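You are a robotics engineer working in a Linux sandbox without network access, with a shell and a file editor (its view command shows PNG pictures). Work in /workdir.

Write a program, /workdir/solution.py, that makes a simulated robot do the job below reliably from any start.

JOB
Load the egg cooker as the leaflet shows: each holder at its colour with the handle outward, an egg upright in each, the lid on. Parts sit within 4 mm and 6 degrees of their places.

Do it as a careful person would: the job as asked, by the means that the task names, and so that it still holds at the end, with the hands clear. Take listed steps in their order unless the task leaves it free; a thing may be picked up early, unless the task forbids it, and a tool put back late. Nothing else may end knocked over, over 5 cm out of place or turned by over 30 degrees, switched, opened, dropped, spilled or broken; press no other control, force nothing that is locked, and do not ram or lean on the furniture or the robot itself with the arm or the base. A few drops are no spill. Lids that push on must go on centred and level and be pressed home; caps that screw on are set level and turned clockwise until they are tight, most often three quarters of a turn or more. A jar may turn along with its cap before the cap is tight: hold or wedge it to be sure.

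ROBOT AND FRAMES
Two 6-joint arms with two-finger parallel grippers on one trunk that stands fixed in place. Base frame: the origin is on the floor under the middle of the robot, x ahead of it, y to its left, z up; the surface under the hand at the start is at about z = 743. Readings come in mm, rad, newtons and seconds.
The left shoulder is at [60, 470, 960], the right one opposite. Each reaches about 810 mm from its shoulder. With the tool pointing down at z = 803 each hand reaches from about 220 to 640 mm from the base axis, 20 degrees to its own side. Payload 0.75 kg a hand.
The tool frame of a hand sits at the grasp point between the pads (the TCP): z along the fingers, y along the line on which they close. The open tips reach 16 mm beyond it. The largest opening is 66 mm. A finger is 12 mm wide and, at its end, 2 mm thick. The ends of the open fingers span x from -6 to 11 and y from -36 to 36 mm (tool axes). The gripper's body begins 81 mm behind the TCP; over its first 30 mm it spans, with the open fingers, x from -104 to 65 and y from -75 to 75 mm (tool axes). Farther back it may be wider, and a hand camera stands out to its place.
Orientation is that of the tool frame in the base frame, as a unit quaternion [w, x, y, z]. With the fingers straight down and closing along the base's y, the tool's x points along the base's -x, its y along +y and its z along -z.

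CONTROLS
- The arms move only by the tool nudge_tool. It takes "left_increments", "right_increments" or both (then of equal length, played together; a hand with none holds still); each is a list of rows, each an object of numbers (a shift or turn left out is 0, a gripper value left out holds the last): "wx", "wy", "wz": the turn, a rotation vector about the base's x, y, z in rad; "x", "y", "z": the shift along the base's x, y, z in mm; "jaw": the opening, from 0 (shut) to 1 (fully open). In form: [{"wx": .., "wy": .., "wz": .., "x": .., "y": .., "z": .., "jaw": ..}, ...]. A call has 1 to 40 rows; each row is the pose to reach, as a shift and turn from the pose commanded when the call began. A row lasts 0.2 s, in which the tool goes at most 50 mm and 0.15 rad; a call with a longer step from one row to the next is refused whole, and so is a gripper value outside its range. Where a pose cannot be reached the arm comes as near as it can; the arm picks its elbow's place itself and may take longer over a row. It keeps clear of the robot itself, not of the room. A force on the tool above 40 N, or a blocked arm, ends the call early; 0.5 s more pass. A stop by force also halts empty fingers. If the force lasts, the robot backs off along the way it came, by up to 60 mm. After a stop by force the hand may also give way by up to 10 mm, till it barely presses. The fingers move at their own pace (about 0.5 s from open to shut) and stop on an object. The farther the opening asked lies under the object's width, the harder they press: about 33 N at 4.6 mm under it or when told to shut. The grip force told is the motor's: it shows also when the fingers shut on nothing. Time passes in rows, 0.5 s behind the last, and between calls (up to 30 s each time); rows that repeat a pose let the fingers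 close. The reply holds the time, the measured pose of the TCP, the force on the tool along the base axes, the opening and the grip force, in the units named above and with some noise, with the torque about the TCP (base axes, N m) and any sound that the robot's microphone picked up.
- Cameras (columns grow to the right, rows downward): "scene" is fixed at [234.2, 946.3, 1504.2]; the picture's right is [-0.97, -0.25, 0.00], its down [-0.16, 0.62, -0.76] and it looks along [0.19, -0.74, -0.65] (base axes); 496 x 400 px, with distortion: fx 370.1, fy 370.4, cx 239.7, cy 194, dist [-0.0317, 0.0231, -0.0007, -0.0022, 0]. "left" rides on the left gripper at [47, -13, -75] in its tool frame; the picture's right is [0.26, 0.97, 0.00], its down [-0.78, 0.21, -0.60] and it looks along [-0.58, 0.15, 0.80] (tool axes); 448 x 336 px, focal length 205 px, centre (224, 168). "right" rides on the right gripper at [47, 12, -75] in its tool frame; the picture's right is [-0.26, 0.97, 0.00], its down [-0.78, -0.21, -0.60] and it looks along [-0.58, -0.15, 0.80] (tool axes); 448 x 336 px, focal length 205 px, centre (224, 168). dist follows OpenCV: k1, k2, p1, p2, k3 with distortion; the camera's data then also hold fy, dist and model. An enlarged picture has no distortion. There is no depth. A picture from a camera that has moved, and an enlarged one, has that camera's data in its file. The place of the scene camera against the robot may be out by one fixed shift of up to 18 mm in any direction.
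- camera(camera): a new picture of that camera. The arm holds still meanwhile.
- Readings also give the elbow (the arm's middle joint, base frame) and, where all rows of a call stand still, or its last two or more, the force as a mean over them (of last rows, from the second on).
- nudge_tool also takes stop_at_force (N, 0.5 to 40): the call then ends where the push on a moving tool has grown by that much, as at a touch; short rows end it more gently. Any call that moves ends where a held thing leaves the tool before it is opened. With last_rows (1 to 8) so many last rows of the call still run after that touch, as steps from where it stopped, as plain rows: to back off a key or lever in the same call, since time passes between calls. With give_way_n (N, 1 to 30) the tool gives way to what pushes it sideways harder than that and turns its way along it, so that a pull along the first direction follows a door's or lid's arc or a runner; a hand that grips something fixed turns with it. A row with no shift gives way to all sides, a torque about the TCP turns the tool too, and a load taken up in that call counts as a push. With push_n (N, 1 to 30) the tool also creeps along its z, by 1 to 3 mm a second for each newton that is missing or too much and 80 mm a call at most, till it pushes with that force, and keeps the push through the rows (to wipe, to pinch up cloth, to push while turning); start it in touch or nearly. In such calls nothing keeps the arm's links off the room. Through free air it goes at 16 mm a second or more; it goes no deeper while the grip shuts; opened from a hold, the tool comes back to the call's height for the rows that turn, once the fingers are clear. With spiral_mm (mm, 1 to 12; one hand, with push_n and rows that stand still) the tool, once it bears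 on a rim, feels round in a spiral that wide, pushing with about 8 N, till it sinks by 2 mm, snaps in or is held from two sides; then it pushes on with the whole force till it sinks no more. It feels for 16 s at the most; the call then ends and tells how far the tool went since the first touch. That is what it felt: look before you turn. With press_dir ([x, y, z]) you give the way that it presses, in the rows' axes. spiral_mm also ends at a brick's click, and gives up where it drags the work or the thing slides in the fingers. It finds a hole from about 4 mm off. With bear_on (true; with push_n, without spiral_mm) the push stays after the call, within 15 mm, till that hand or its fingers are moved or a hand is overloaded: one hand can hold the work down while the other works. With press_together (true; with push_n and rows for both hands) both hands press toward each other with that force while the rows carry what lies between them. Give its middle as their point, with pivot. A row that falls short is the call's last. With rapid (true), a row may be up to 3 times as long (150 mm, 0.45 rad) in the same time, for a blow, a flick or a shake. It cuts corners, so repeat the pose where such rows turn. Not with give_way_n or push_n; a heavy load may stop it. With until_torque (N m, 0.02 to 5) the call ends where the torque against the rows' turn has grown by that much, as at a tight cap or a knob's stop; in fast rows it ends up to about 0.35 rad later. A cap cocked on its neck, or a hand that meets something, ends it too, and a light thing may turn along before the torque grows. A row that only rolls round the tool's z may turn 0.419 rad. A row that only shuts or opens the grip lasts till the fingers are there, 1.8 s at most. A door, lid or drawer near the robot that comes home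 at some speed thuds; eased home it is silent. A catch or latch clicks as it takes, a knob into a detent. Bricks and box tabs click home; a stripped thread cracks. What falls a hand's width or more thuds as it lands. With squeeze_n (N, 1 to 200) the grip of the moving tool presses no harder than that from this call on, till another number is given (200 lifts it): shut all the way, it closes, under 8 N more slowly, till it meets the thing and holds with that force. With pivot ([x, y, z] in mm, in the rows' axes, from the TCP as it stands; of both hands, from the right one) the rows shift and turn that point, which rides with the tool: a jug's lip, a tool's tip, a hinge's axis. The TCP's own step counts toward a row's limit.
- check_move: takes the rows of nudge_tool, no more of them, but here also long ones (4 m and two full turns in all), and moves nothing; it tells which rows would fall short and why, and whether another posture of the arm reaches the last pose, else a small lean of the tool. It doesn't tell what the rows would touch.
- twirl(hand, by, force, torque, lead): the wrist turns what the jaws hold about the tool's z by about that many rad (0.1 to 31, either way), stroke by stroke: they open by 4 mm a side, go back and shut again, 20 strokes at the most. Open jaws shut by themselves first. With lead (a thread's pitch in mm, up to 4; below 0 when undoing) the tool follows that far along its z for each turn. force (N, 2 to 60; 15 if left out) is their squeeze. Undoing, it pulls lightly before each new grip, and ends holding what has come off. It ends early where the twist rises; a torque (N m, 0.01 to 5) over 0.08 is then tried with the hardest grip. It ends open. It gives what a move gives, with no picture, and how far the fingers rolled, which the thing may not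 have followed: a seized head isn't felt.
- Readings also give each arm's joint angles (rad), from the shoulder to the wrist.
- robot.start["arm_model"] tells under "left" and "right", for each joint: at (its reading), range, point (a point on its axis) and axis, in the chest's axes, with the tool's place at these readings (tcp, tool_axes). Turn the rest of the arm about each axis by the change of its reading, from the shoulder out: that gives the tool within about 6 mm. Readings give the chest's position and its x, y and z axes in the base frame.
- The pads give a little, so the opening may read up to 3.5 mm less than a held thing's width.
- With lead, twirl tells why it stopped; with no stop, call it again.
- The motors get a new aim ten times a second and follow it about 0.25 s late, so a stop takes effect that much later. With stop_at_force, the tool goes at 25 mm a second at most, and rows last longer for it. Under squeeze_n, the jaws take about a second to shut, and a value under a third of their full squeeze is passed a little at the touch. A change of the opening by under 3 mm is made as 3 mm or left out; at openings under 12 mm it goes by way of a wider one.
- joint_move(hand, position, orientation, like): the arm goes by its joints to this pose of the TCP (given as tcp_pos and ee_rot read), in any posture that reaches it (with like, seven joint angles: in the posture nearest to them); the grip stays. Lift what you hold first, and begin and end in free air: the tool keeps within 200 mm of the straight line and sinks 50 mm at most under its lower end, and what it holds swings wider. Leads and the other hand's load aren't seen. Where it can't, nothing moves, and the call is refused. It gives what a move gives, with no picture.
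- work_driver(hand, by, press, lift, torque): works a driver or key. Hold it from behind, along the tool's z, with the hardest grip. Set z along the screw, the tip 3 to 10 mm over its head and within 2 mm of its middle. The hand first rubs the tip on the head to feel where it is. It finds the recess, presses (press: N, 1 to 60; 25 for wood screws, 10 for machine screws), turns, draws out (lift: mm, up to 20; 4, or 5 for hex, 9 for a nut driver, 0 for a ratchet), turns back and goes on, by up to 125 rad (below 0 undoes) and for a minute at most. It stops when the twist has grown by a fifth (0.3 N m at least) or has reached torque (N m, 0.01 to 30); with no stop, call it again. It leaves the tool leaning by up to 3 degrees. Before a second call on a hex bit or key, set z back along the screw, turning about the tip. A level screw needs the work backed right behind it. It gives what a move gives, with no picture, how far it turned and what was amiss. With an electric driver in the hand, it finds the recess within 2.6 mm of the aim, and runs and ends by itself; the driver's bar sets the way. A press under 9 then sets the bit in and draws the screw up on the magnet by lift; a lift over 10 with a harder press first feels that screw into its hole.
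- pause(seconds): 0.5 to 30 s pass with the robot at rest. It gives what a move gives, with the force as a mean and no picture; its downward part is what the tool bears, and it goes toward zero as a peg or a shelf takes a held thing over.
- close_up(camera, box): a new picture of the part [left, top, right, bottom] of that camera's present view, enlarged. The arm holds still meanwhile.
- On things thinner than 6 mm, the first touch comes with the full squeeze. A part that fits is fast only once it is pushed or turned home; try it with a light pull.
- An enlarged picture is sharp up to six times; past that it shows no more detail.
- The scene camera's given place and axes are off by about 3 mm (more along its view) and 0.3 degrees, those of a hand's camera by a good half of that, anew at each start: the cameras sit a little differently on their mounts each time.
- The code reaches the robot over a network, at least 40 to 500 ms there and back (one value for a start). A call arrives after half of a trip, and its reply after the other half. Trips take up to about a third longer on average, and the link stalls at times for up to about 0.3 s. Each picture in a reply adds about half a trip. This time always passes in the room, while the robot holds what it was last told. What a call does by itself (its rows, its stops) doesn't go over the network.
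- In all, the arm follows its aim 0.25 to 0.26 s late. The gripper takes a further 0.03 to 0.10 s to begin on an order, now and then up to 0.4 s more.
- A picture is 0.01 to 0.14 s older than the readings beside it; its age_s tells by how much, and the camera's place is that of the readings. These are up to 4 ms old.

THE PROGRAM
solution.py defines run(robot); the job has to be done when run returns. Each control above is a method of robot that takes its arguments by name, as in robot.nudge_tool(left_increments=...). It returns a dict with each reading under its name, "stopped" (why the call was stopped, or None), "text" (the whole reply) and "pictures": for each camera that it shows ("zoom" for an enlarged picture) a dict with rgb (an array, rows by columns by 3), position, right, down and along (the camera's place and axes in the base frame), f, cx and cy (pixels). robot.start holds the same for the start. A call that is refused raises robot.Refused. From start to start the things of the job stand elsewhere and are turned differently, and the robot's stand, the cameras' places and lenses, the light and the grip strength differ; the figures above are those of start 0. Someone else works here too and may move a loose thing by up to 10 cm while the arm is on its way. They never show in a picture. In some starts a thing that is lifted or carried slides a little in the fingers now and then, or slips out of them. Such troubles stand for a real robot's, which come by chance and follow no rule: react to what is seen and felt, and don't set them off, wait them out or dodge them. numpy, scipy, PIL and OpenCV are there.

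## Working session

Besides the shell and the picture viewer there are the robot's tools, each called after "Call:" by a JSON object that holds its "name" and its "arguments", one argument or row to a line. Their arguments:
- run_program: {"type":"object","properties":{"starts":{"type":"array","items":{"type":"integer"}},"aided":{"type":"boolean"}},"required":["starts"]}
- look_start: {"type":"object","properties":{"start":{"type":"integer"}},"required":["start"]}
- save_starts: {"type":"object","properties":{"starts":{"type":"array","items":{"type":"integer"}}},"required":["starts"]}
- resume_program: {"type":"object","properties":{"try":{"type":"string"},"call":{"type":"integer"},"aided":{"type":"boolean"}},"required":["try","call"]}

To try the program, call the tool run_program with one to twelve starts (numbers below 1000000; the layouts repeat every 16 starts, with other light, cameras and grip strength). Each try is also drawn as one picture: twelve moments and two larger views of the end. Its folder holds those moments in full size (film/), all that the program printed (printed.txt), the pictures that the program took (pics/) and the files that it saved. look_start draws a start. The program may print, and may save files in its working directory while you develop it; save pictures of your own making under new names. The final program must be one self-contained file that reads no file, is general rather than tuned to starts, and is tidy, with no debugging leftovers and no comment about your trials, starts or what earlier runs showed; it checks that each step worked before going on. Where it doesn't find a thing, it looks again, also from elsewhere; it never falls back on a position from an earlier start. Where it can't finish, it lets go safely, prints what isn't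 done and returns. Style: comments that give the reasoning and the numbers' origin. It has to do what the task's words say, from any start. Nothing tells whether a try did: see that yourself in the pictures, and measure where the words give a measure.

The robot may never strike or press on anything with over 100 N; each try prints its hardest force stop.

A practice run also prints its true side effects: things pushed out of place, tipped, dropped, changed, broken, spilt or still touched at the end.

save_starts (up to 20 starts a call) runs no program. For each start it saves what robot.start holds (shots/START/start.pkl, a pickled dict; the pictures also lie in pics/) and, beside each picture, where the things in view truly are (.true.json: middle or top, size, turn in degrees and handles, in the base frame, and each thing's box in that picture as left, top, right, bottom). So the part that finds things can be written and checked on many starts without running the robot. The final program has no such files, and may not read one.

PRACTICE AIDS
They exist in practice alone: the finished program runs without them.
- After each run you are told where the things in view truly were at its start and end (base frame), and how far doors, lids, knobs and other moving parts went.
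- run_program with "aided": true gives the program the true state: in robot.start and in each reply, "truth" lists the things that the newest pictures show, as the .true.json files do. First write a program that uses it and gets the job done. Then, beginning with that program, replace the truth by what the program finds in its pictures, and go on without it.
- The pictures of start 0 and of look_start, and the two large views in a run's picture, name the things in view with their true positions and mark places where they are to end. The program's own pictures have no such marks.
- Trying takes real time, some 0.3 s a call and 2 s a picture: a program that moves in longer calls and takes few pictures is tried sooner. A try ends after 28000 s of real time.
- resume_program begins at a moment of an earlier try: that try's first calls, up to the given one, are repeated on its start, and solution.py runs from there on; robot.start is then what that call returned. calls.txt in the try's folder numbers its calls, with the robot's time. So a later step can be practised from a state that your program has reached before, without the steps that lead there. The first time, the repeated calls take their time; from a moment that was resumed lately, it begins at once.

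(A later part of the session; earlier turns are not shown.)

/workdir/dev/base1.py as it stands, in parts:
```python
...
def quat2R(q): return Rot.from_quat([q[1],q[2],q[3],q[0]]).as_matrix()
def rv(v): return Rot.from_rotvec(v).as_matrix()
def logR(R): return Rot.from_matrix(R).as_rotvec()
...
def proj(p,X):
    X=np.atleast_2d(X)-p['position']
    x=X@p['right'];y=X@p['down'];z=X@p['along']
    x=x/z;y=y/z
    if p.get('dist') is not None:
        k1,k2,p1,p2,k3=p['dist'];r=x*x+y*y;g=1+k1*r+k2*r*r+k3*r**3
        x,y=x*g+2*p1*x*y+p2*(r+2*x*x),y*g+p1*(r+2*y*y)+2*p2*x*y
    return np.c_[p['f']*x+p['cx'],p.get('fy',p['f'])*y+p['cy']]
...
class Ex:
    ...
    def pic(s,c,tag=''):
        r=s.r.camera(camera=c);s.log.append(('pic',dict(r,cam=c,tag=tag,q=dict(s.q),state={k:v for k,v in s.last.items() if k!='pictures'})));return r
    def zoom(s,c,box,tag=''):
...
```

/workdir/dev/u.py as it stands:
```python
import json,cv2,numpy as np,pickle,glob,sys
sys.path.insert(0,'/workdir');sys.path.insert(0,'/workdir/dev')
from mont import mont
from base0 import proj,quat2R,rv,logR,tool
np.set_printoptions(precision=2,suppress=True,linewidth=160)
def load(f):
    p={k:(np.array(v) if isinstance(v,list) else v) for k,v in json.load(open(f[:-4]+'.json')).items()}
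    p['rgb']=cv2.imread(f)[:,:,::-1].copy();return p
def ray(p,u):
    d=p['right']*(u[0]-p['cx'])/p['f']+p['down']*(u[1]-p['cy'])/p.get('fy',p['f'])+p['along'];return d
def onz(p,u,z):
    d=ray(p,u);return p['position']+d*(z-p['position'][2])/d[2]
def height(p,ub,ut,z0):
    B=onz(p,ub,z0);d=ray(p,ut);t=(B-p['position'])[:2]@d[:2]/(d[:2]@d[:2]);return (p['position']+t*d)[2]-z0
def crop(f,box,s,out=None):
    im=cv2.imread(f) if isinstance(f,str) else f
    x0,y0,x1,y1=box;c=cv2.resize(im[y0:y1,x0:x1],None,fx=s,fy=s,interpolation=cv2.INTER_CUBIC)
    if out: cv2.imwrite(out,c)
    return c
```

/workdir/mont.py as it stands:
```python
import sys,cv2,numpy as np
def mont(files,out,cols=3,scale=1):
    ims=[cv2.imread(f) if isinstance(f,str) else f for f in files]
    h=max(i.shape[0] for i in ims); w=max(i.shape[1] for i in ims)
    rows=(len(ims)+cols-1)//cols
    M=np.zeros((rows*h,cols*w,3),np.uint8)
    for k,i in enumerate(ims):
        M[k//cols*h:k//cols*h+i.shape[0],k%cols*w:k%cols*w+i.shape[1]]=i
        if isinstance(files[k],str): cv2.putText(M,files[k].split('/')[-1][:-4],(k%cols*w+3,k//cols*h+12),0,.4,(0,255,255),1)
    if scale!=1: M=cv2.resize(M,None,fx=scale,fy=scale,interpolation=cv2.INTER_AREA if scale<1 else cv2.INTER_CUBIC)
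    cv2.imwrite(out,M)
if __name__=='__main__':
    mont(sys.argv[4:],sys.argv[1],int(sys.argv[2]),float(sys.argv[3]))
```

Call:
{"name": "run_program", "arguments": {
  "starts": [3,19],
  "aided": true
}}

```text
start 3: the program ran to its end; ended at 417 s after 239 calls; force stops 0; side effects: none; picture: runs/007_start3/film.png
truly, at the start (base frame, mm): element guard middle [311.0, 236.0, 755.0], turned -110.0 degrees; holder grid middle [552.0, 350.0, 764.0], turned -111.0 degrees; red egg holder middle [637.0, -292.0, 795.0], turned 96.0 degrees; brown egg middle [582.0, -388.0, 773.0], turned -79.0 degrees; yellow egg holder middle [371.0, -92.0, 795.0], turned -179.0 degrees; brown egg middle [412.0, -437.0, 767.0], turned -95.0 degrees; green egg holder middle [621.0, -183.0, 795.0], turned 77.0 degrees; brown egg middle [647.0, -375.0, 773.0], turned -79.0 degrees; blue egg holder middle [352.0, -182.0, 795.0], turned 152.0 degrees; brown egg middle [660.0, -439.0, 773.0], turned -79.0 degrees; white egg holder middle [626.0, -94.0, 795.0], turned -170.0 degrees; brown egg middle [712.0, -362.0, 773.0], turned -79.0 degrees; black egg holder middle [479.0, -151.0, 795.0], turned -163.0 degrees; brown egg middle [725.0, -426.0, 773.0], turned -79.0 degrees; cooker lid middle [593.0, 563.0, 754.0], turned 13.0 degrees
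truly, at the end (base frame, mm): element guard middle [311.0, 236.0, 755.0], turned -110.0 degrees; holder grid middle [552.0, 350.0, 764.0], turned -111.0 degrees; red egg holder middle [637.0, -292.0, 795.0], turned 96.0 degrees; brown egg middle [582.0, -388.0, 773.0], turned -79.0 degrees; yellow egg holder middle [371.0, -92.0, 795.0], turned -179.0 degrees; brown egg middle [412.0, -437.0, 767.0], turned -95.0 degrees; green egg holder middle [621.0, -183.0, 795.0], turned 77.0 degrees; brown egg middle [647.0, -375.0, 773.0], turned -79.0 degrees; blue egg holder middle [352.0, -182.0, 795.0], turned 152.0 degrees; brown egg middle [660.0, -439.0, 773.0], turned -79.0 degrees; white egg holder middle [626.0, -94.0, 795.0], turned -170.0 degrees; brown egg middle [712.0, -362.0, 773.0], turned -79.0 degrees; black egg holder middle [479.0, -151.0, 795.0], turned -163.0 degrees; brown egg middle [725.0, -426.0, 773.0], turned -79.0 degrees; cooker lid middle [593.0, 563.0, 754.0], turned 13.0 degrees
unreachable [ 350.56833184 -447.29853469  834.74067569]

start 19: the program ran to its end; ended at 207 s after 167 calls; force stops 0; side effects: none; picture: runs/007_start19/film.png
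truly, at the start (base frame, mm): element guard middle [311.0, 236.0, 755.0], turned -110.0 degrees; holder grid middle [552.0, 350.0, 764.0], turned -111.0 degrees; red egg holder middle [637.0, -292.0, 795.0], turned 96.0 degrees; brown egg middle [582.0, -388.0, 772.0], turned -79.0 degrees; yellow egg holder middle [371.0, -92.0, 795.0], turned -179.0 degrees; brown egg middle [412.0, -437.0, 766.0], turned -95.0 degrees; green egg holder middle [621.0, -183.0, 795.0], turned 77.0 degrees; brown egg middle [647.0, -375.0, 772.0], turned -79.0 degrees; blue egg holder middle [352.0, -182.0, 795.0], turned 152.0 degrees; brown egg middle [660.0, -439.0, 772.0], turned -79.0 degrees; white egg holder middle [626.0, -94.0, 795.0], turned -170.0 degrees; brown egg middle [712.0, -362.0, 772.0], turned -79.0 degrees; black egg holder middle [479.0, -151.0, 795.0], turned -163.0 degrees; brown egg middle [725.0, -426.0, 772.0], turned -79.0 degrees; cooker lid middle [593.0, 563.0, 754.0], turned 13.0 degrees; egg board middle [654.0, -407.0, 748.0], turned -79.0 degrees
truly, at the end (base frame, mm): element guard middle [311.0, 236.0, 755.0], turned -110.0 degrees; holder grid middle [552.0, 350.0, 764.0], turned -111.0 degrees; red egg holder middle [637.0, -292.0, 795.0], turned 96.0 degrees; brown egg middle [582.0, -388.0, 772.0], turned -79.0 degrees; yellow egg holder middle [371.0, -92.0, 795.0], turned -179.0 degrees; brown egg middle [412.0, -437.0, 766.0], turned -95.0 degrees; green egg holder middle [621.0, -183.0, 795.0], turned 77.0 degrees; brown egg middle [647.0, -375.0, 772.0], turned -79.0 degrees; blue egg holder middle [352.0, -182.0, 795.0], turned 152.0 degrees; brown egg middle [660.0, -439.0, 772.0], turned -79.0 degrees; white egg holder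 middle [626.0, -94.0, 795.0], turned -170.0 degrees; brown egg middle [712.0, -362.0, 772.0], turned -79.0 degrees; black egg holder middle [479.0, -151.0, 795.0], turned -163.0 degrees; brown egg middle [725.0, -426.0, 772.0], turned -79.0 degrees; cooker lid middle [593.0, 563.0, 754.0], turned 13.0 degrees
```

```bash
cd /workdir; cat > dev/hand.py <<'E'
from u import *
L=pickle.load(open('/workdir/runs/007_start3/log.pkl','rb'))
ims=[]
for k,r in L:
    if k=='zoom' and r['tag'].startswith('hand'):
        p=r['pictures']['zoom'];s=r['state'];P=np.array(s['right_tcp_pos']);R=quat2R(s['right_ee_rot'])
        a=int(r['tag'][4:]);ax=R[:,1] if a%180==0 else R[:,0]
        S=2.6
        uu,vv=np.meshgrid(np.arange(-120*S,120*S)/S,np.arange(-170*S,40*S)/S)
        X=P+uu.reshape(-1,1)*ax+vv.reshape(-1,1)*R[:,2]
        m=proj(p,X).astype(np.float32).reshape(*uu.shape,2)
        im=cv2.remap(p['rgb'][:,:,::-1].copy(),m,None,cv2.INTER_CUBIC)
        im=(255*(im/255.)**.6).astype(np.uint8)
        for g in range(-120,121,20):
            x=int((g+120)*S);im[::4,min(x,im.shape[1]-1)]=(0,255,255);cv2.putText(im,str(g),(x-10,12),0,.35,(0,0,255),1)
        for g in range(-160,41,20):
            y=int((g+170)*S);im[min(y,im.shape[0]-1),::4]=(0,255,255);cv2.putText(im,str(g),(0,y),0,.35,(0,0,255),1)
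        ims.append(im);print(r['tag'],s['right_width'])
mont(ims,'/workdir/v/a.png',3)
E
cd dev; python3 hand.py
```

```text
hand0 66.0
hand0 0.0
hand90 65.7
hand180 65.7
hand180 19.7
hand270 66.0
```

View /workdir/v/a.png

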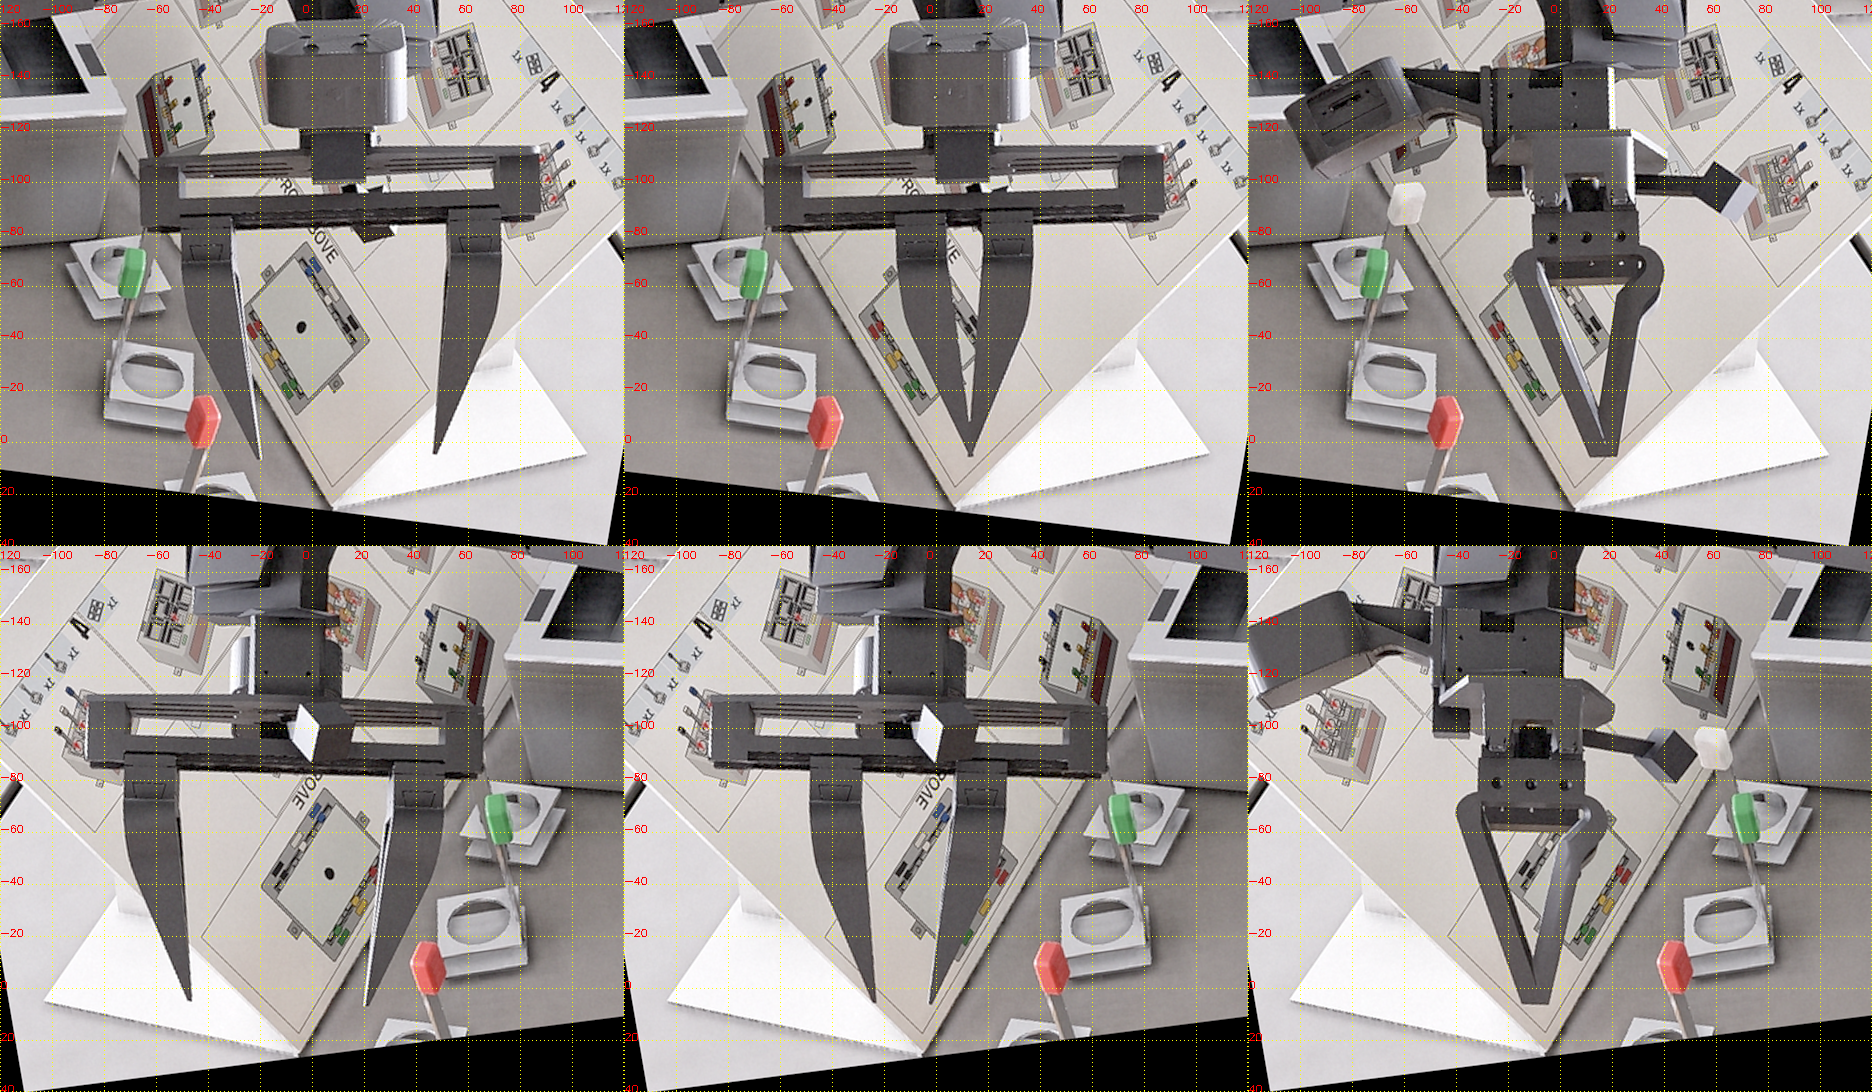

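```bash
cd /workdir/dev; python3 -c "
from u import *
L=pickle.load(open('/workdir/runs/007_start3/log.pkl','rb'))
ims=[]
for k,r in L:
    if k=='zoom' and r['cam']!='scene':
        print(len(ims),r['tag'],end='; ');ims.append((255*(r['pictures']['zoom']['rgb'][:,:,::-1]/255.)**.7).astype(np.uint8))
mont([ims[i] for i in (0,3,4,5,6,7,9,11,12,13,15,16,17,18,19,-1) if i<len(ims)],'/workdir/v/a.png',4)
"
```

```text
0 element guard; 1 element guard; 2 element guard; 3 holder grid; 4 holder grid; 5 holder grid; 6 holder grid; 7 cooker lid; 8 cooker lid; 9 cooker lid; 10 cooker lid; 11 blue egg holder; 12 blue egg holder; 13 blue egg holder; 14 blue egg holder; 15 black egg holder; 16 black egg holder; 17 black egg holder; 18 black egg holder; 19 egg; 20 egg; 
```

View /workdir/v/a.png

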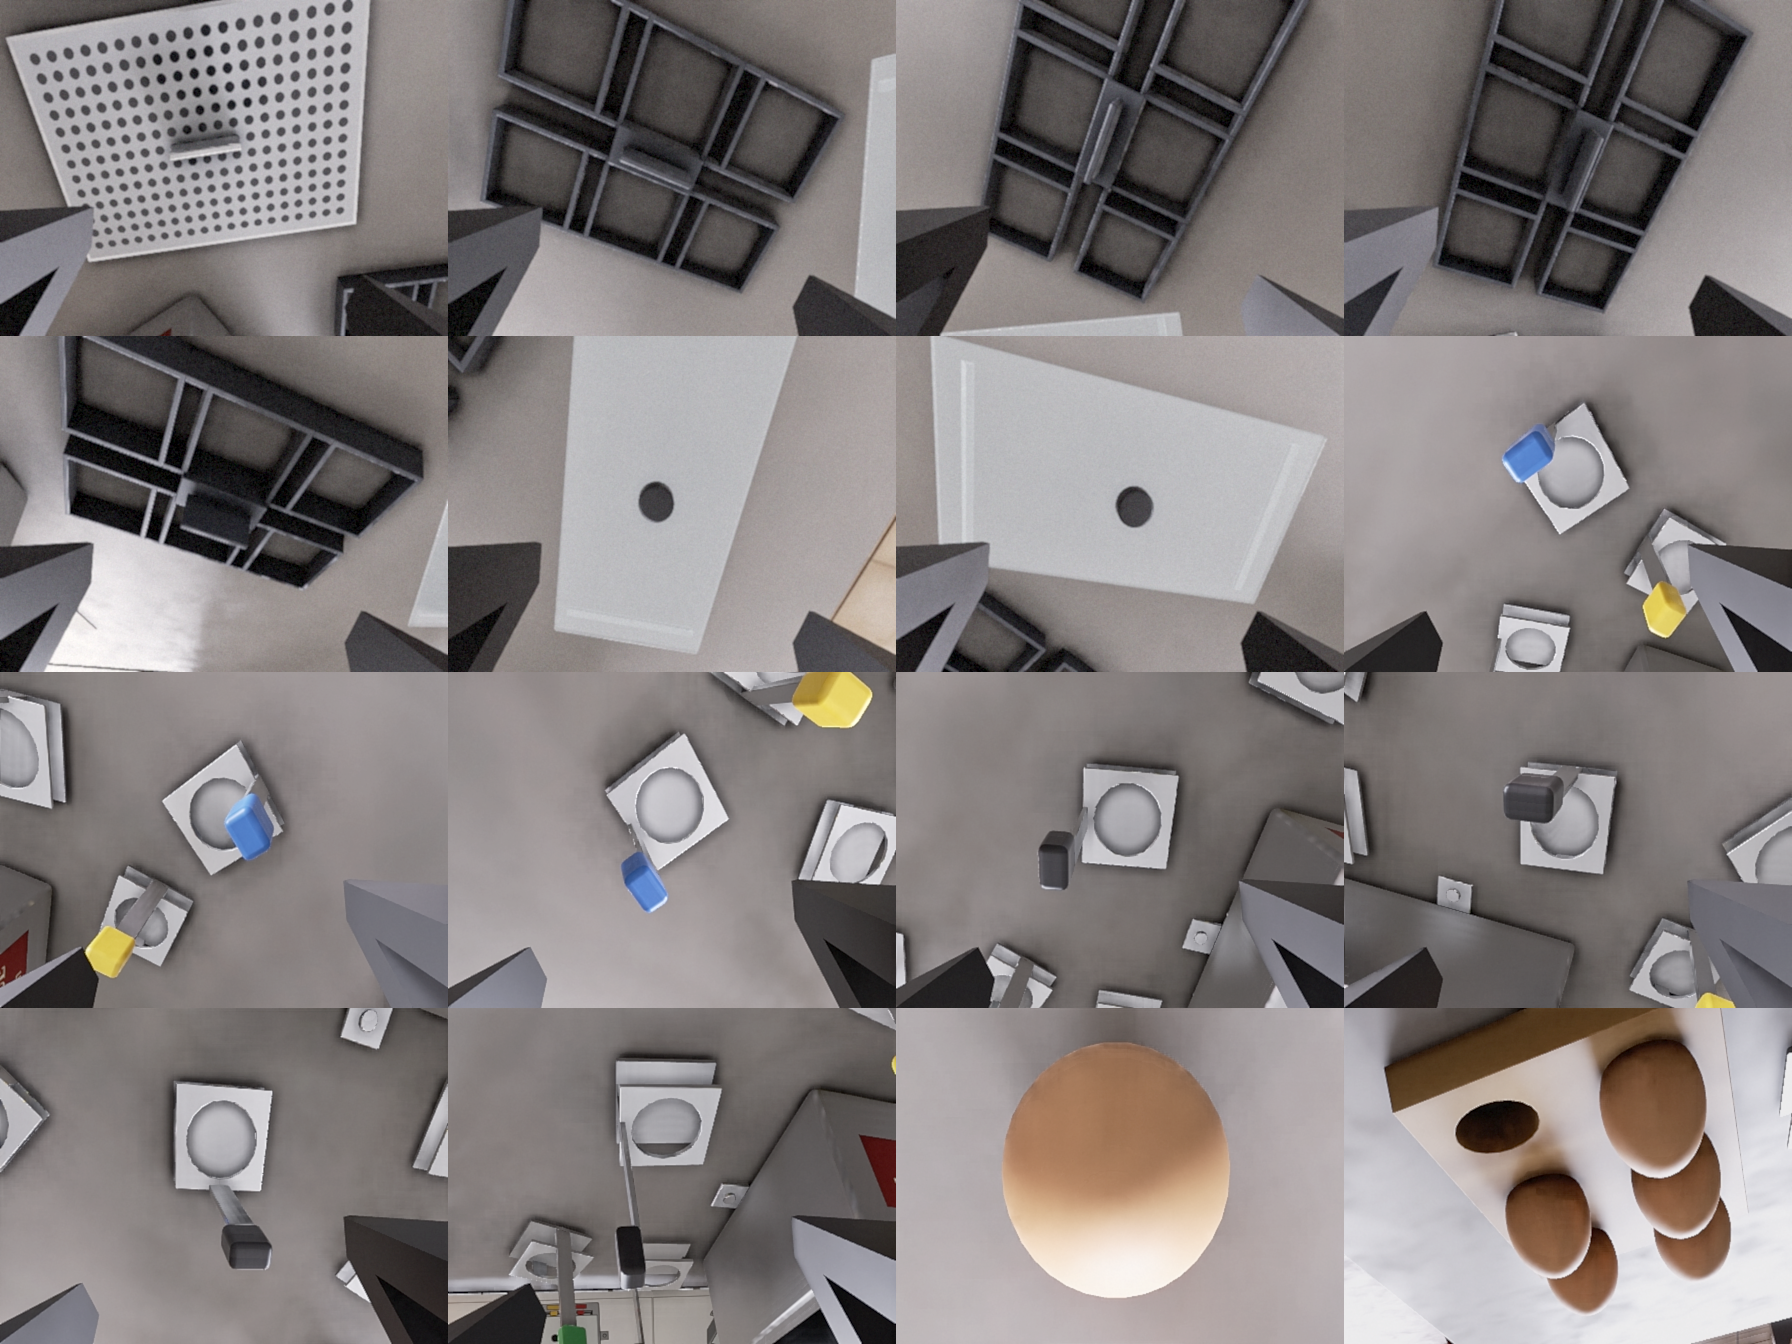

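```bash
cd /workdir/dev; cat > vis0.py <<'E'
from u import *
from scipy.optimize import least_squares
from scipy.sparse import lil_matrix
def pose(R=np.eye(3),p=(0,0,0)):
    T=np.eye(4);T[:3,:3]=R;T[:3,3]=p;return T
def flat(x,y,z,yaw): return pose(rv([0,0,yaw]),(x,y,z))
def ap(T,X): return X@T[:3,:3].T+T[:3,3]
inv=np.linalg.inv
def twist(d): return pose(rv(d[3:]),d[:3])
class View:
    def __init__(s,p):
        s.rgb=p['rgb'];s.img=cv2.GaussianBlur(p['rgb'].astype(np.float32),(0,0),.7)
        R=np.c_[p['right'],p['down'],p['along']];u,_,v=np.linalg.svd(R)
        s.T=pose(u@v,p['position']);s.f=p['f'];s.c=np.array([p['cx'],p['cy']])-.5;s.free=np.ones(s.rgb.shape[:2],np.uint8)
    def px(s,X): return s.f*X[...,:2]/np.maximum(X[...,2:],1)+s.c
def line(a,b,n,bright=None):
    a,b=np.array(a,float),np.array(b,float);t=(np.arange(n)+.5)/n;d=(b-a)/np.linalg.norm(b-a)
    return np.c_[a+np.outer(t,b-a),np.tile(d,(n,1)),np.tile(bright if bright is not None else (0,0,0),(n,1))]
def rect(cx,cy,hx,hy,z,nx,ny,pol=0):
    o=[]
    for s in(-1,1):
        o+=[line((cx-hx,cy+s*hy,z),(cx+hx,cy+s*hy,z),nx,(0,-s*pol,0)),line((cx+s*hx,cy-hy,z),(cx+s*hx,cy+hy,z),ny,(-s*pol,0,0))]
    return np.vstack(o)
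def circle(cx,cy,r,z,n,pol=0):
    a=(np.arange(n)+.5)*2*np.pi/n;c,s,o=np.cos(a),np.sin(a),0*a
    return np.c_[cx+r*c,cy+r*s,o+z,-s,c,o,-pol*c,-pol*s,o]
def hidden(P,eye,boxes):
    if not len(boxes): return np.zeros(len(P),bool)
    B=np.array(boxes,float);d=eye-P;d[np.abs(d)<1e-9]=1e-9
    a=(B[None,:,:3]+.15-P[:,None])/d[:,None];b=(B[None,:,3:]-.15-P[:,None])/d[:,None]
    t0=np.minimum(a,b).max(2);t1=np.maximum(a,b).min(2)
    return ((t0<t1)&(t1>0)&(t0<1)).any(1)
def outline(support,centre,eye,n):
    v=centre-eye;v/=np.linalg.norm(v);a=np.cross(v,[.3,.9,.1]);a/=np.linalg.norm(a);b=np.cross(v,a)
    t=np.arange(n)*2*np.pi/n;N0=np.outer(np.cos(t),a)+np.outer(np.sin(t),b);N=N0
    for _ in range(3):
        P=support(N);N=N0-np.outer(((P-eye)*N0).sum(1)/((P-eye)@v),v);N/=np.linalg.norm(N,axis=1)[:,None]
    P=support(N);Q=np.roll(P,-1,0);L=np.linalg.norm(np.cross(Q-P,v),axis=1)+1e-9
    s=np.r_[0,np.cumsum(L)];w=(np.arange(n)+.5)/n*s[-1];i=np.searchsorted(s,w)-1
    X=P[i]+(Q-P)[i]*((w-s[i])/L[i])[:,None];D=np.cross(N[i]+np.roll(N,-1,0)[i],X-eye)
    return np.c_[X,D/np.linalg.norm(D,axis=1)[:,None],0*X]
def measure(v,T,E,boxes,L):
    eye=inv(T)[:3,3];u=v.px(ap(T,E[:,:3]));t=v.px(ap(T,E[:,:3]+.1*E[:,3:6]))-u;t/=np.linalg.norm(t,axis=1)[:,None]+1e-12
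    n=t[:,::-1]*[-1,1];pol=np.sign(((v.px(ap(T,E[:,:3]+.1*E[:,6:9]))-u)*n).sum(1))
    h,w=v.free.shape;ok=(u[:,0]>3)&(u[:,0]<w-4)&(u[:,1]>3)&(u[:,1]<h-4)&~hidden(E[:,:3],eye,boxes)
    ui=np.clip(np.round(u).astype(int),0,[w-1,h-1]);ok&=v.free[ui[:,1],ui[:,0]]>0
    s=np.arange(-L-1,L+1.01,.5);pr=0
    for k in(-1,0,1):
        m=(u[:,None]+k*t[:,None]+s[None,:,None]*n[:,None]).astype(np.float32);pr=pr+cv2.remap(v.img,m,None,cv2.INTER_CUBIC,borderMode=cv2.BORDER_REPLICATE)/3
    d=pr[:,2:]-pr[:,:-2];g=np.where(pol[:,None]==0,np.sqrt((d*d).mean(2)),d.mean(2)*pol[:,None])
    c=g[:,1:-1];pk=(c>=g[:,2:])&(c>g[:,:-2])&(c>2);ss=s[2:-2]
    sc=np.where(pk,np.sqrt(np.maximum(c,0))*np.exp(-.5*(ss/(.7*L))**2),0);j=sc.argmax(1);i=np.arange(len(j))
    a,b,c=g[i,j],g[i,j+1],g[i,j+2];off=ss[j]+.25*(a-c)/np.minimum(a-2*b+c,-1e-6)
    return u,n,off,ok&(sc.max(1)>0),ok
def fit(v,T,model,Ls=(20,12,7,4,3),sig=(30,30,30,.1,.1,.1)):
    W0=np.diag(1/np.array(sig)**2.);T0=T
    for L in Ls:
        E,B=model(inv(T)[:3,3]);u,n,off,ok,vis=measure(v,T,E,B,L);P=E[ok,:3];n=n[ok];tg=u[ok]+n*off[ok,None]
        for it in range(6):
            X=ap(T,P);r=((tg-v.px(X))*n).sum(1)
            g=v.f/X[:,2:]*np.c_[n,-(n*X[:,:2]).sum(1)/X[:,2]]@T[:3,:3];J=np.c_[g,np.cross(P,g)]
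            c=max(L*.5*.7**it,.5);w=1/(1+(r/c)**2)**2/c**2
            D=inv(T0)@T;d0=np.r_[D[:3,3],logR(D[:3,:3])]
            H=J.T@(J*w[:,None])+W0;T=T@twist(np.linalg.solve(H,J.T@(w*r)-W0@d0))
    return T,(np.abs(r)<1).sum()/max(vis.sum(),1),H
def draw(v,T,model,s=1):
    im=cv2.resize((255*(v.rgb[:,:,::-1]/255.)**.7).astype(np.uint8),None,fx=s,fy=s,interpolation=cv2.INTER_CUBIC);E,B=model(inv(T)[:3,3]);u,n,off,ok,vis=measure(v,T,E,B,3)
    for p,o,k in zip(u[vis],off[vis],ok[vis]): cv2.circle(im,tuple(np.round(((p+.5)*s-.5)*16).astype(int)),12,(0,255,0) if k and abs(o)<1 else (0,0,255),-1,cv2.LINE_AA,4)
    return im
def bundle(views,Ts,mk,par,fixed=(),rounds=(8,5,3,2)):
    names=[k for k in par if k not in fixed];par=dict(par);Ts=list(Ts)
    for L in rounds:
        obs=[]
        for i,v in enumerate(views):
            Ts[i]=fit(v,Ts[i],lambda e:mk(par,e),(L,),(3,3,3,.02,.02,.02))[0];eye=inv(Ts[i])[:3,3]
            E,B=mk(par,eye);u,n,off,ok,vis=measure(v,Ts[i],E,B,L)
            dE=[(mk(dict(par,**{k:par[k]+.01}),eye)[0]-E)[ok,:3]/.01 for k in names]
            obs.append((E[ok,:3],np.array(dE),n[ok],(u+n*off[:,None])[ok]))
        K=len(names)
        def res(x):
            return np.concatenate([((tg-v.px(ap(T@twist(x[K+6*i:K+6*i+6]*[1,1,1,.01,.01,.01]),P+np.tensordot(x[:K],dE,1))))*n).sum(1) for i,(v,T,(P,dE,n,tg)) in enumerate(zip(views,Ts,obs))]+[x*.05])
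        x=least_squares(res,np.zeros(K+6*len(views)),loss='cauchy',f_scale=L/5,max_nfev=12).x
        for k,d in zip(names,x): par[k]+=d
        Ts=[T@twist(x[K+6*i:K+6*i+6]*[1,1,1,.01,.01,.01]) for i,T in enumerate(Ts)]
    print({k:round(float(v),2) for k,v in par.items()})
    return par,Ts
def cooker(p,eye):
    E=[rect(0,0,p['ix'],p['iy'],0,40,30,-1),rect(0,0,p['ox'],p['oy'],p['oz'],20,16,1),rect(0,0,p['bx'],p['by'],-p['h'],16,14)]
    E+=[rect(i*p['px'],j*p['py'],p['pw'],p['ph'],p['pz'],6,3) for i in(-1,0,1) for j in(-1,1)]
    h=-p['h'];B=[(-p['bx'],p['iy'],h,p['bx'],p['by']-1,-2),(-p['bx'],-p['by']+1,h,p['bx'],-p['iy'],-2),(p['ix'],-p['by'],h,p['bx']-1,p['by'],-2),(-p['bx']+1,-p['by'],h,-p['ix'],p['by'],-2)]
    return np.vstack(E),B
E
cat > m1.py <<'E'
from vis0 import *
par=dict(ix=102,iy=71,ox=117,oy=94,oz=-.5,bx=118,by=95,h=100,px=72,py=83,pw=15,ph=6,pz=0)
L=pickle.load(open('/workdir/runs/007_start3/log.pkl','rb'))
v=[View(r['pictures']['zoom']) for k,r in L if k=='zoom' and r['tag']=='cooker'][0]
T,q,H=fit(v,inv(v.T)@flat(532,95,840,np.radians(-81)),lambda e:cooker(par,e),sig=(30,30,10,.01,.01,.1));print(q,v.T@T)
par,Ts=bundle([v],[T],cooker,par,('pz','oz','px'))
cv2.imwrite('/workdir/v/a.png',draw(v,Ts[0],lambda e:cooker(par,e),2))
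E
python3 m1.py
```

```text
0.7 [[  0.14   0.99  -0.   526.8 ]
 [ -0.99   0.14  -0.01  68.8 ]
 [ -0.01   0.     1.   858.53]
 [  0.     0.     0.     1.  ]]
{'ix': 104.77, 'iy': 72.1, 'ox': 126.12, 'oy': 94.14, 'oz': -0.5, 'bx': 124.26, 'by': 94.26, 'h': 107.81, 'px': 72.0, 'py': 84.01, 'pw': 16.9, 'ph': 5.71, 'pz': 0.0}
```

View /workdir/v/a.png

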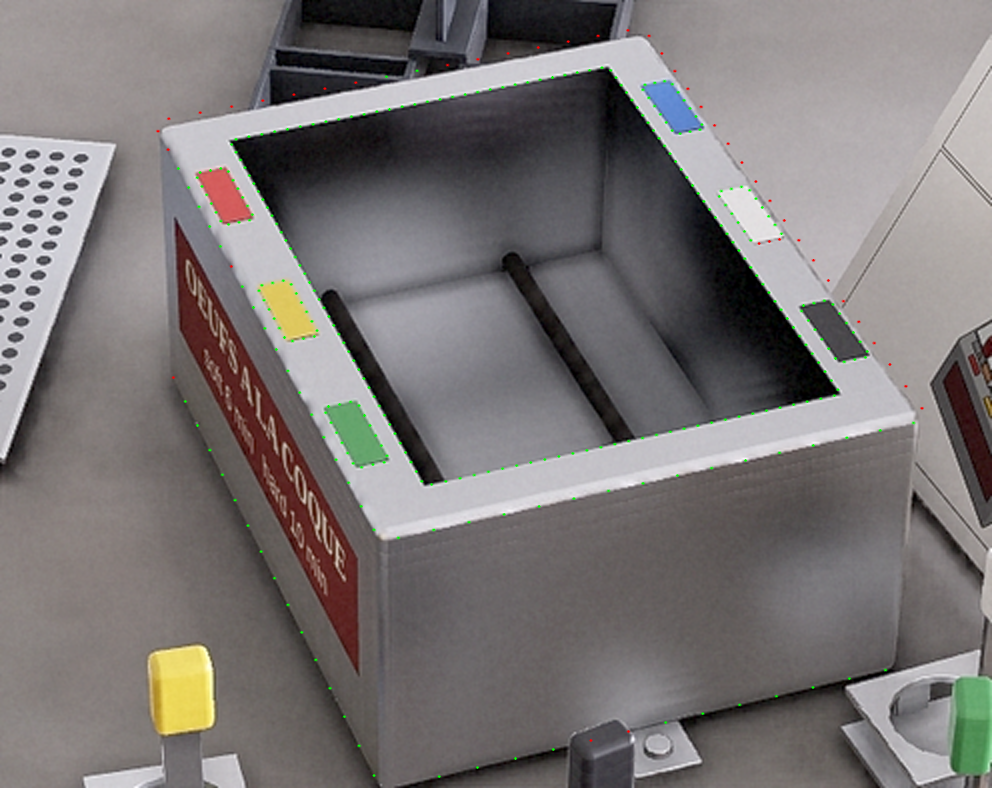

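```bash
cd /workdir/dev; cat >> vis0.py <<'E'
def field(v,sg):
    g=cv2.GaussianBlur(v.img,(0,0),.8);gx=cv2.Sobel(g,-1,1,0)/8;gy=cv2.Sobel(g,-1,0,1)/8
    a=(gx*gx-gy*gy).sum(2);b=2*(gx*gy).sum(2);m=np.hypot(a,b)+20
    F=np.dstack([a/m,b/m])*(v.free[...,None]>0)
    return cv2.GaussianBlur(F,(0,0),sg)
def shift(v,T,model,rad=40,step=2,rolls=(-.06,-.03,0,.03,.06)):
    F=field(v,step*.8);best=(-1,)
    for roll in rolls:
        T1=pose(rv(roll*T[:3,3]/np.linalg.norm(T[:3,3])))@T
        E,B=model(inv(T1)[:3,3]);u,n,off,ok,vis=measure(v,T1,E,B,2);keep=~hidden(E[:,:3],inv(T1)[:3,3],B);u=u[keep];n=n[keep]
        g=np.arange(-rad,rad+1,step);S=np.stack(np.meshgrid(g,g),-1).reshape(-1,2)
        Rs=Rot.from_rotvec(np.c_[-S[:,1],S[:,0],0*S[:,0]]/v.f).as_matrix();U=v.px(np.einsum('kij,nj->kni',Rs,ap(T1,E[keep,:3])))
        f=cv2.remap(F,U.astype(np.float32),None,cv2.INTER_LINEAR);sc=(f[...,0]*(n[:,0]**2-n[:,1]**2)+f[...,1]*2*n[:,0]*n[:,1]).mean(1);k=sc.argmax()
        if sc[k]>best[0]: best=(sc[k],pose(Rs[k])@T1)
    return best[1]
from scipy.spatial.transform import Rotation as Rot
def cooker(p,eye):
    E=[rect(0,0,p['ix'],p['iy'],0,40,30,-1),rect(0,0,p['ox'],p['oy'],p['oz'],20,16,1),rect(0,0,p['bx'],p['by'],-p['h'],16,14),rect(0,0,p['ix'],p['iy'],-p['d'],10,10)]
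    E+=[rect(i*p['px'],j*p['py'],p['pw'],p['ph'],p['pz'],6,3) for i in(-1,0,1) for j in(-1,1)]
    y=-p['ly'];E+=[line((-p['lx'],y,z),(p['lx'],y,z),14) for z in(p['lz0'],p['lz1'])]+[line((x,y,p['lz0']),(x,y,p['lz1']),6) for x in(-p['lx'],p['lx'])]
    for s in(-1,1):
        c=np.array([0,s*p['ey'],p['ez']]);n=np.cross([1,0,0],eye-c);n/=np.linalg.norm(n)
        for k in(-1,1): E.append(line(c+k*n*p['er']+[-80,0,0],c+k*n*p['er']+[50,0,0],10,k*n))
    h=-p['h'];B=[(-p['bx'],p['iy'],h,p['bx'],p['by']-1,-2),(-p['bx'],-p['by']+1,h,p['bx'],-p['iy'],-2),(p['ix'],-p['by']+1,h,p['bx']-1,p['by']-1,-2),(-p['bx']+1,-p['by']+1,h,-p['ix'],p['by']-1,-2)]
    return np.vstack(E),B
def fingermask(v,h,zoom=None):
    m=np.ones((336,448),np.uint8)
    for P in([(0,105),(160,98),(162,125),(50,325),(30,336),(0,336)],[(292,135),(380,180),(448,172),(448,336),(330,336),(281,155)]):
        P=np.array(P);
        if h=='right':P[:,0]=447-P[:,0]
        cv2.fillPoly(m,[P],0)
    m=cv2.erode(m,np.ones((7,7)))
    s=v.f/205.1;M=np.array([[s,0,v.c[0]-223.5*s],[0,s,v.c[1]-167.5*s]]);v.free=cv2.warpAffine(m,M,v.rgb.shape[1::-1],borderMode=cv2.BORDER_REPLICATE)
E
cat > m2.py <<'E'
from vis0 import *
from base1 import joints
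par=dict(ix=104.7,iy=72.1,ox=122,oy=93,oz=-1,bx=124,by=94.3,h=108,px=72,py=84,pw=16.9,ph=5.7,pz=0.2,d=80,ly=94.5,lx=103,lz0=-30,lz1=-75,ey=29,ez=-77,er=3)
views=[];Ts=[];meta=[]
for st in(3,19):
  L=pickle.load(open(f'/workdir/runs/007_start{st}/log.pkl','rb'))
  for k,r in L:
    if k=='pic' and r['tag']=='cal':
        h=r['cam'];v=View(r['pictures'][h]);fingermask(v,h);m=lambda e:cooker(par,e)
        T=shift(v,inv(v.T)@flat(520,66,845,np.radians(-82)),m);T,q,H=fit(v,T,m,(8,5,3))
        if q>.45: views.append(v);Ts.append(T);meta.append((st,h,r['state'],r['q'][h],v.T))
        else: print(st,h,round(q,2))
par,Ts=bundle(views[::3],Ts[::3],cooker,par,('px',),(5,3,2))[0],Ts
m=lambda e:cooker(par,e)
F=[fit(v,T,m,(4,3,2)) for v,T in zip(views,Ts)];print(np.array([f[1] for f in F]))
pickle.dump((par,F,meta),open('cal.pkl','wb'))
mont([draw(views[i],F[i][0],m,2) for i in(3,40)],'/workdir/v/a.png',2)
E
time python3 m2.py
```

```text
{'ix': 104.76, 'iy': 72.82, 'ox': 123.13, 'oy': 94.19, 'oz': -2.01, 'bx': 123.54, 'by': 94.89, 'h': 107.98, 'px': 72.0, 'py': 84.85, 'pw': 16.45, 'ph': 5.58, 'pz': 0.51, 'd': 81.88, 'ly': 95.23, 'lx': 102.75, 'lz0': -33.79, 'lz1': -76.68, 'ey': 33.06, 'ez': -78.5, 'er': 6.13}
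[0.8  0.88 0.89 0.9  0.88 0.91 0.83 0.9  0.85 0.88 0.85 0.92 0.87 0.78 0.84 0.87 0.87 0.87 0.89 0.84 0.95 0.92 0.8  0.9  0.91 0.91 0.88 0.92 0.88 0.88 0.96
 0.82 0.91 0.91 0.93 0.88 0.95 0.9  0.92 0.78 0.85 0.86 0.92 0.86 0.82 0.79 0.9  0.93 0.93 0.91 0.89 0.82 0.86 0.93 0.95 0.96 0.85 0.84 0.91 0.89 0.89 0.91
 0.89 0.95 0.89 0.93 0.9  0.88 0.87 0.91 0.87 0.88 0.92 0.84 0.9  0.92 0.97 0.95 0.94 0.93 0.95 0.96 0.9  0.95 0.94 0.9  0.92 0.94 0.93 0.92 0.97 0.77 0.93
 0.9  0.9  0.91 0.94 0.89 0.94 0.83 0.86 0.89 0.92 0.86 0.89 0.78 0.9  0.9  0.91 0.9  0.87 0.9  0.87 0.91 0.96 0.95 0.86 0.86 0.9  0.91]
real	1m5.326s
user	1m13.333s
sys	0m2.399s
```

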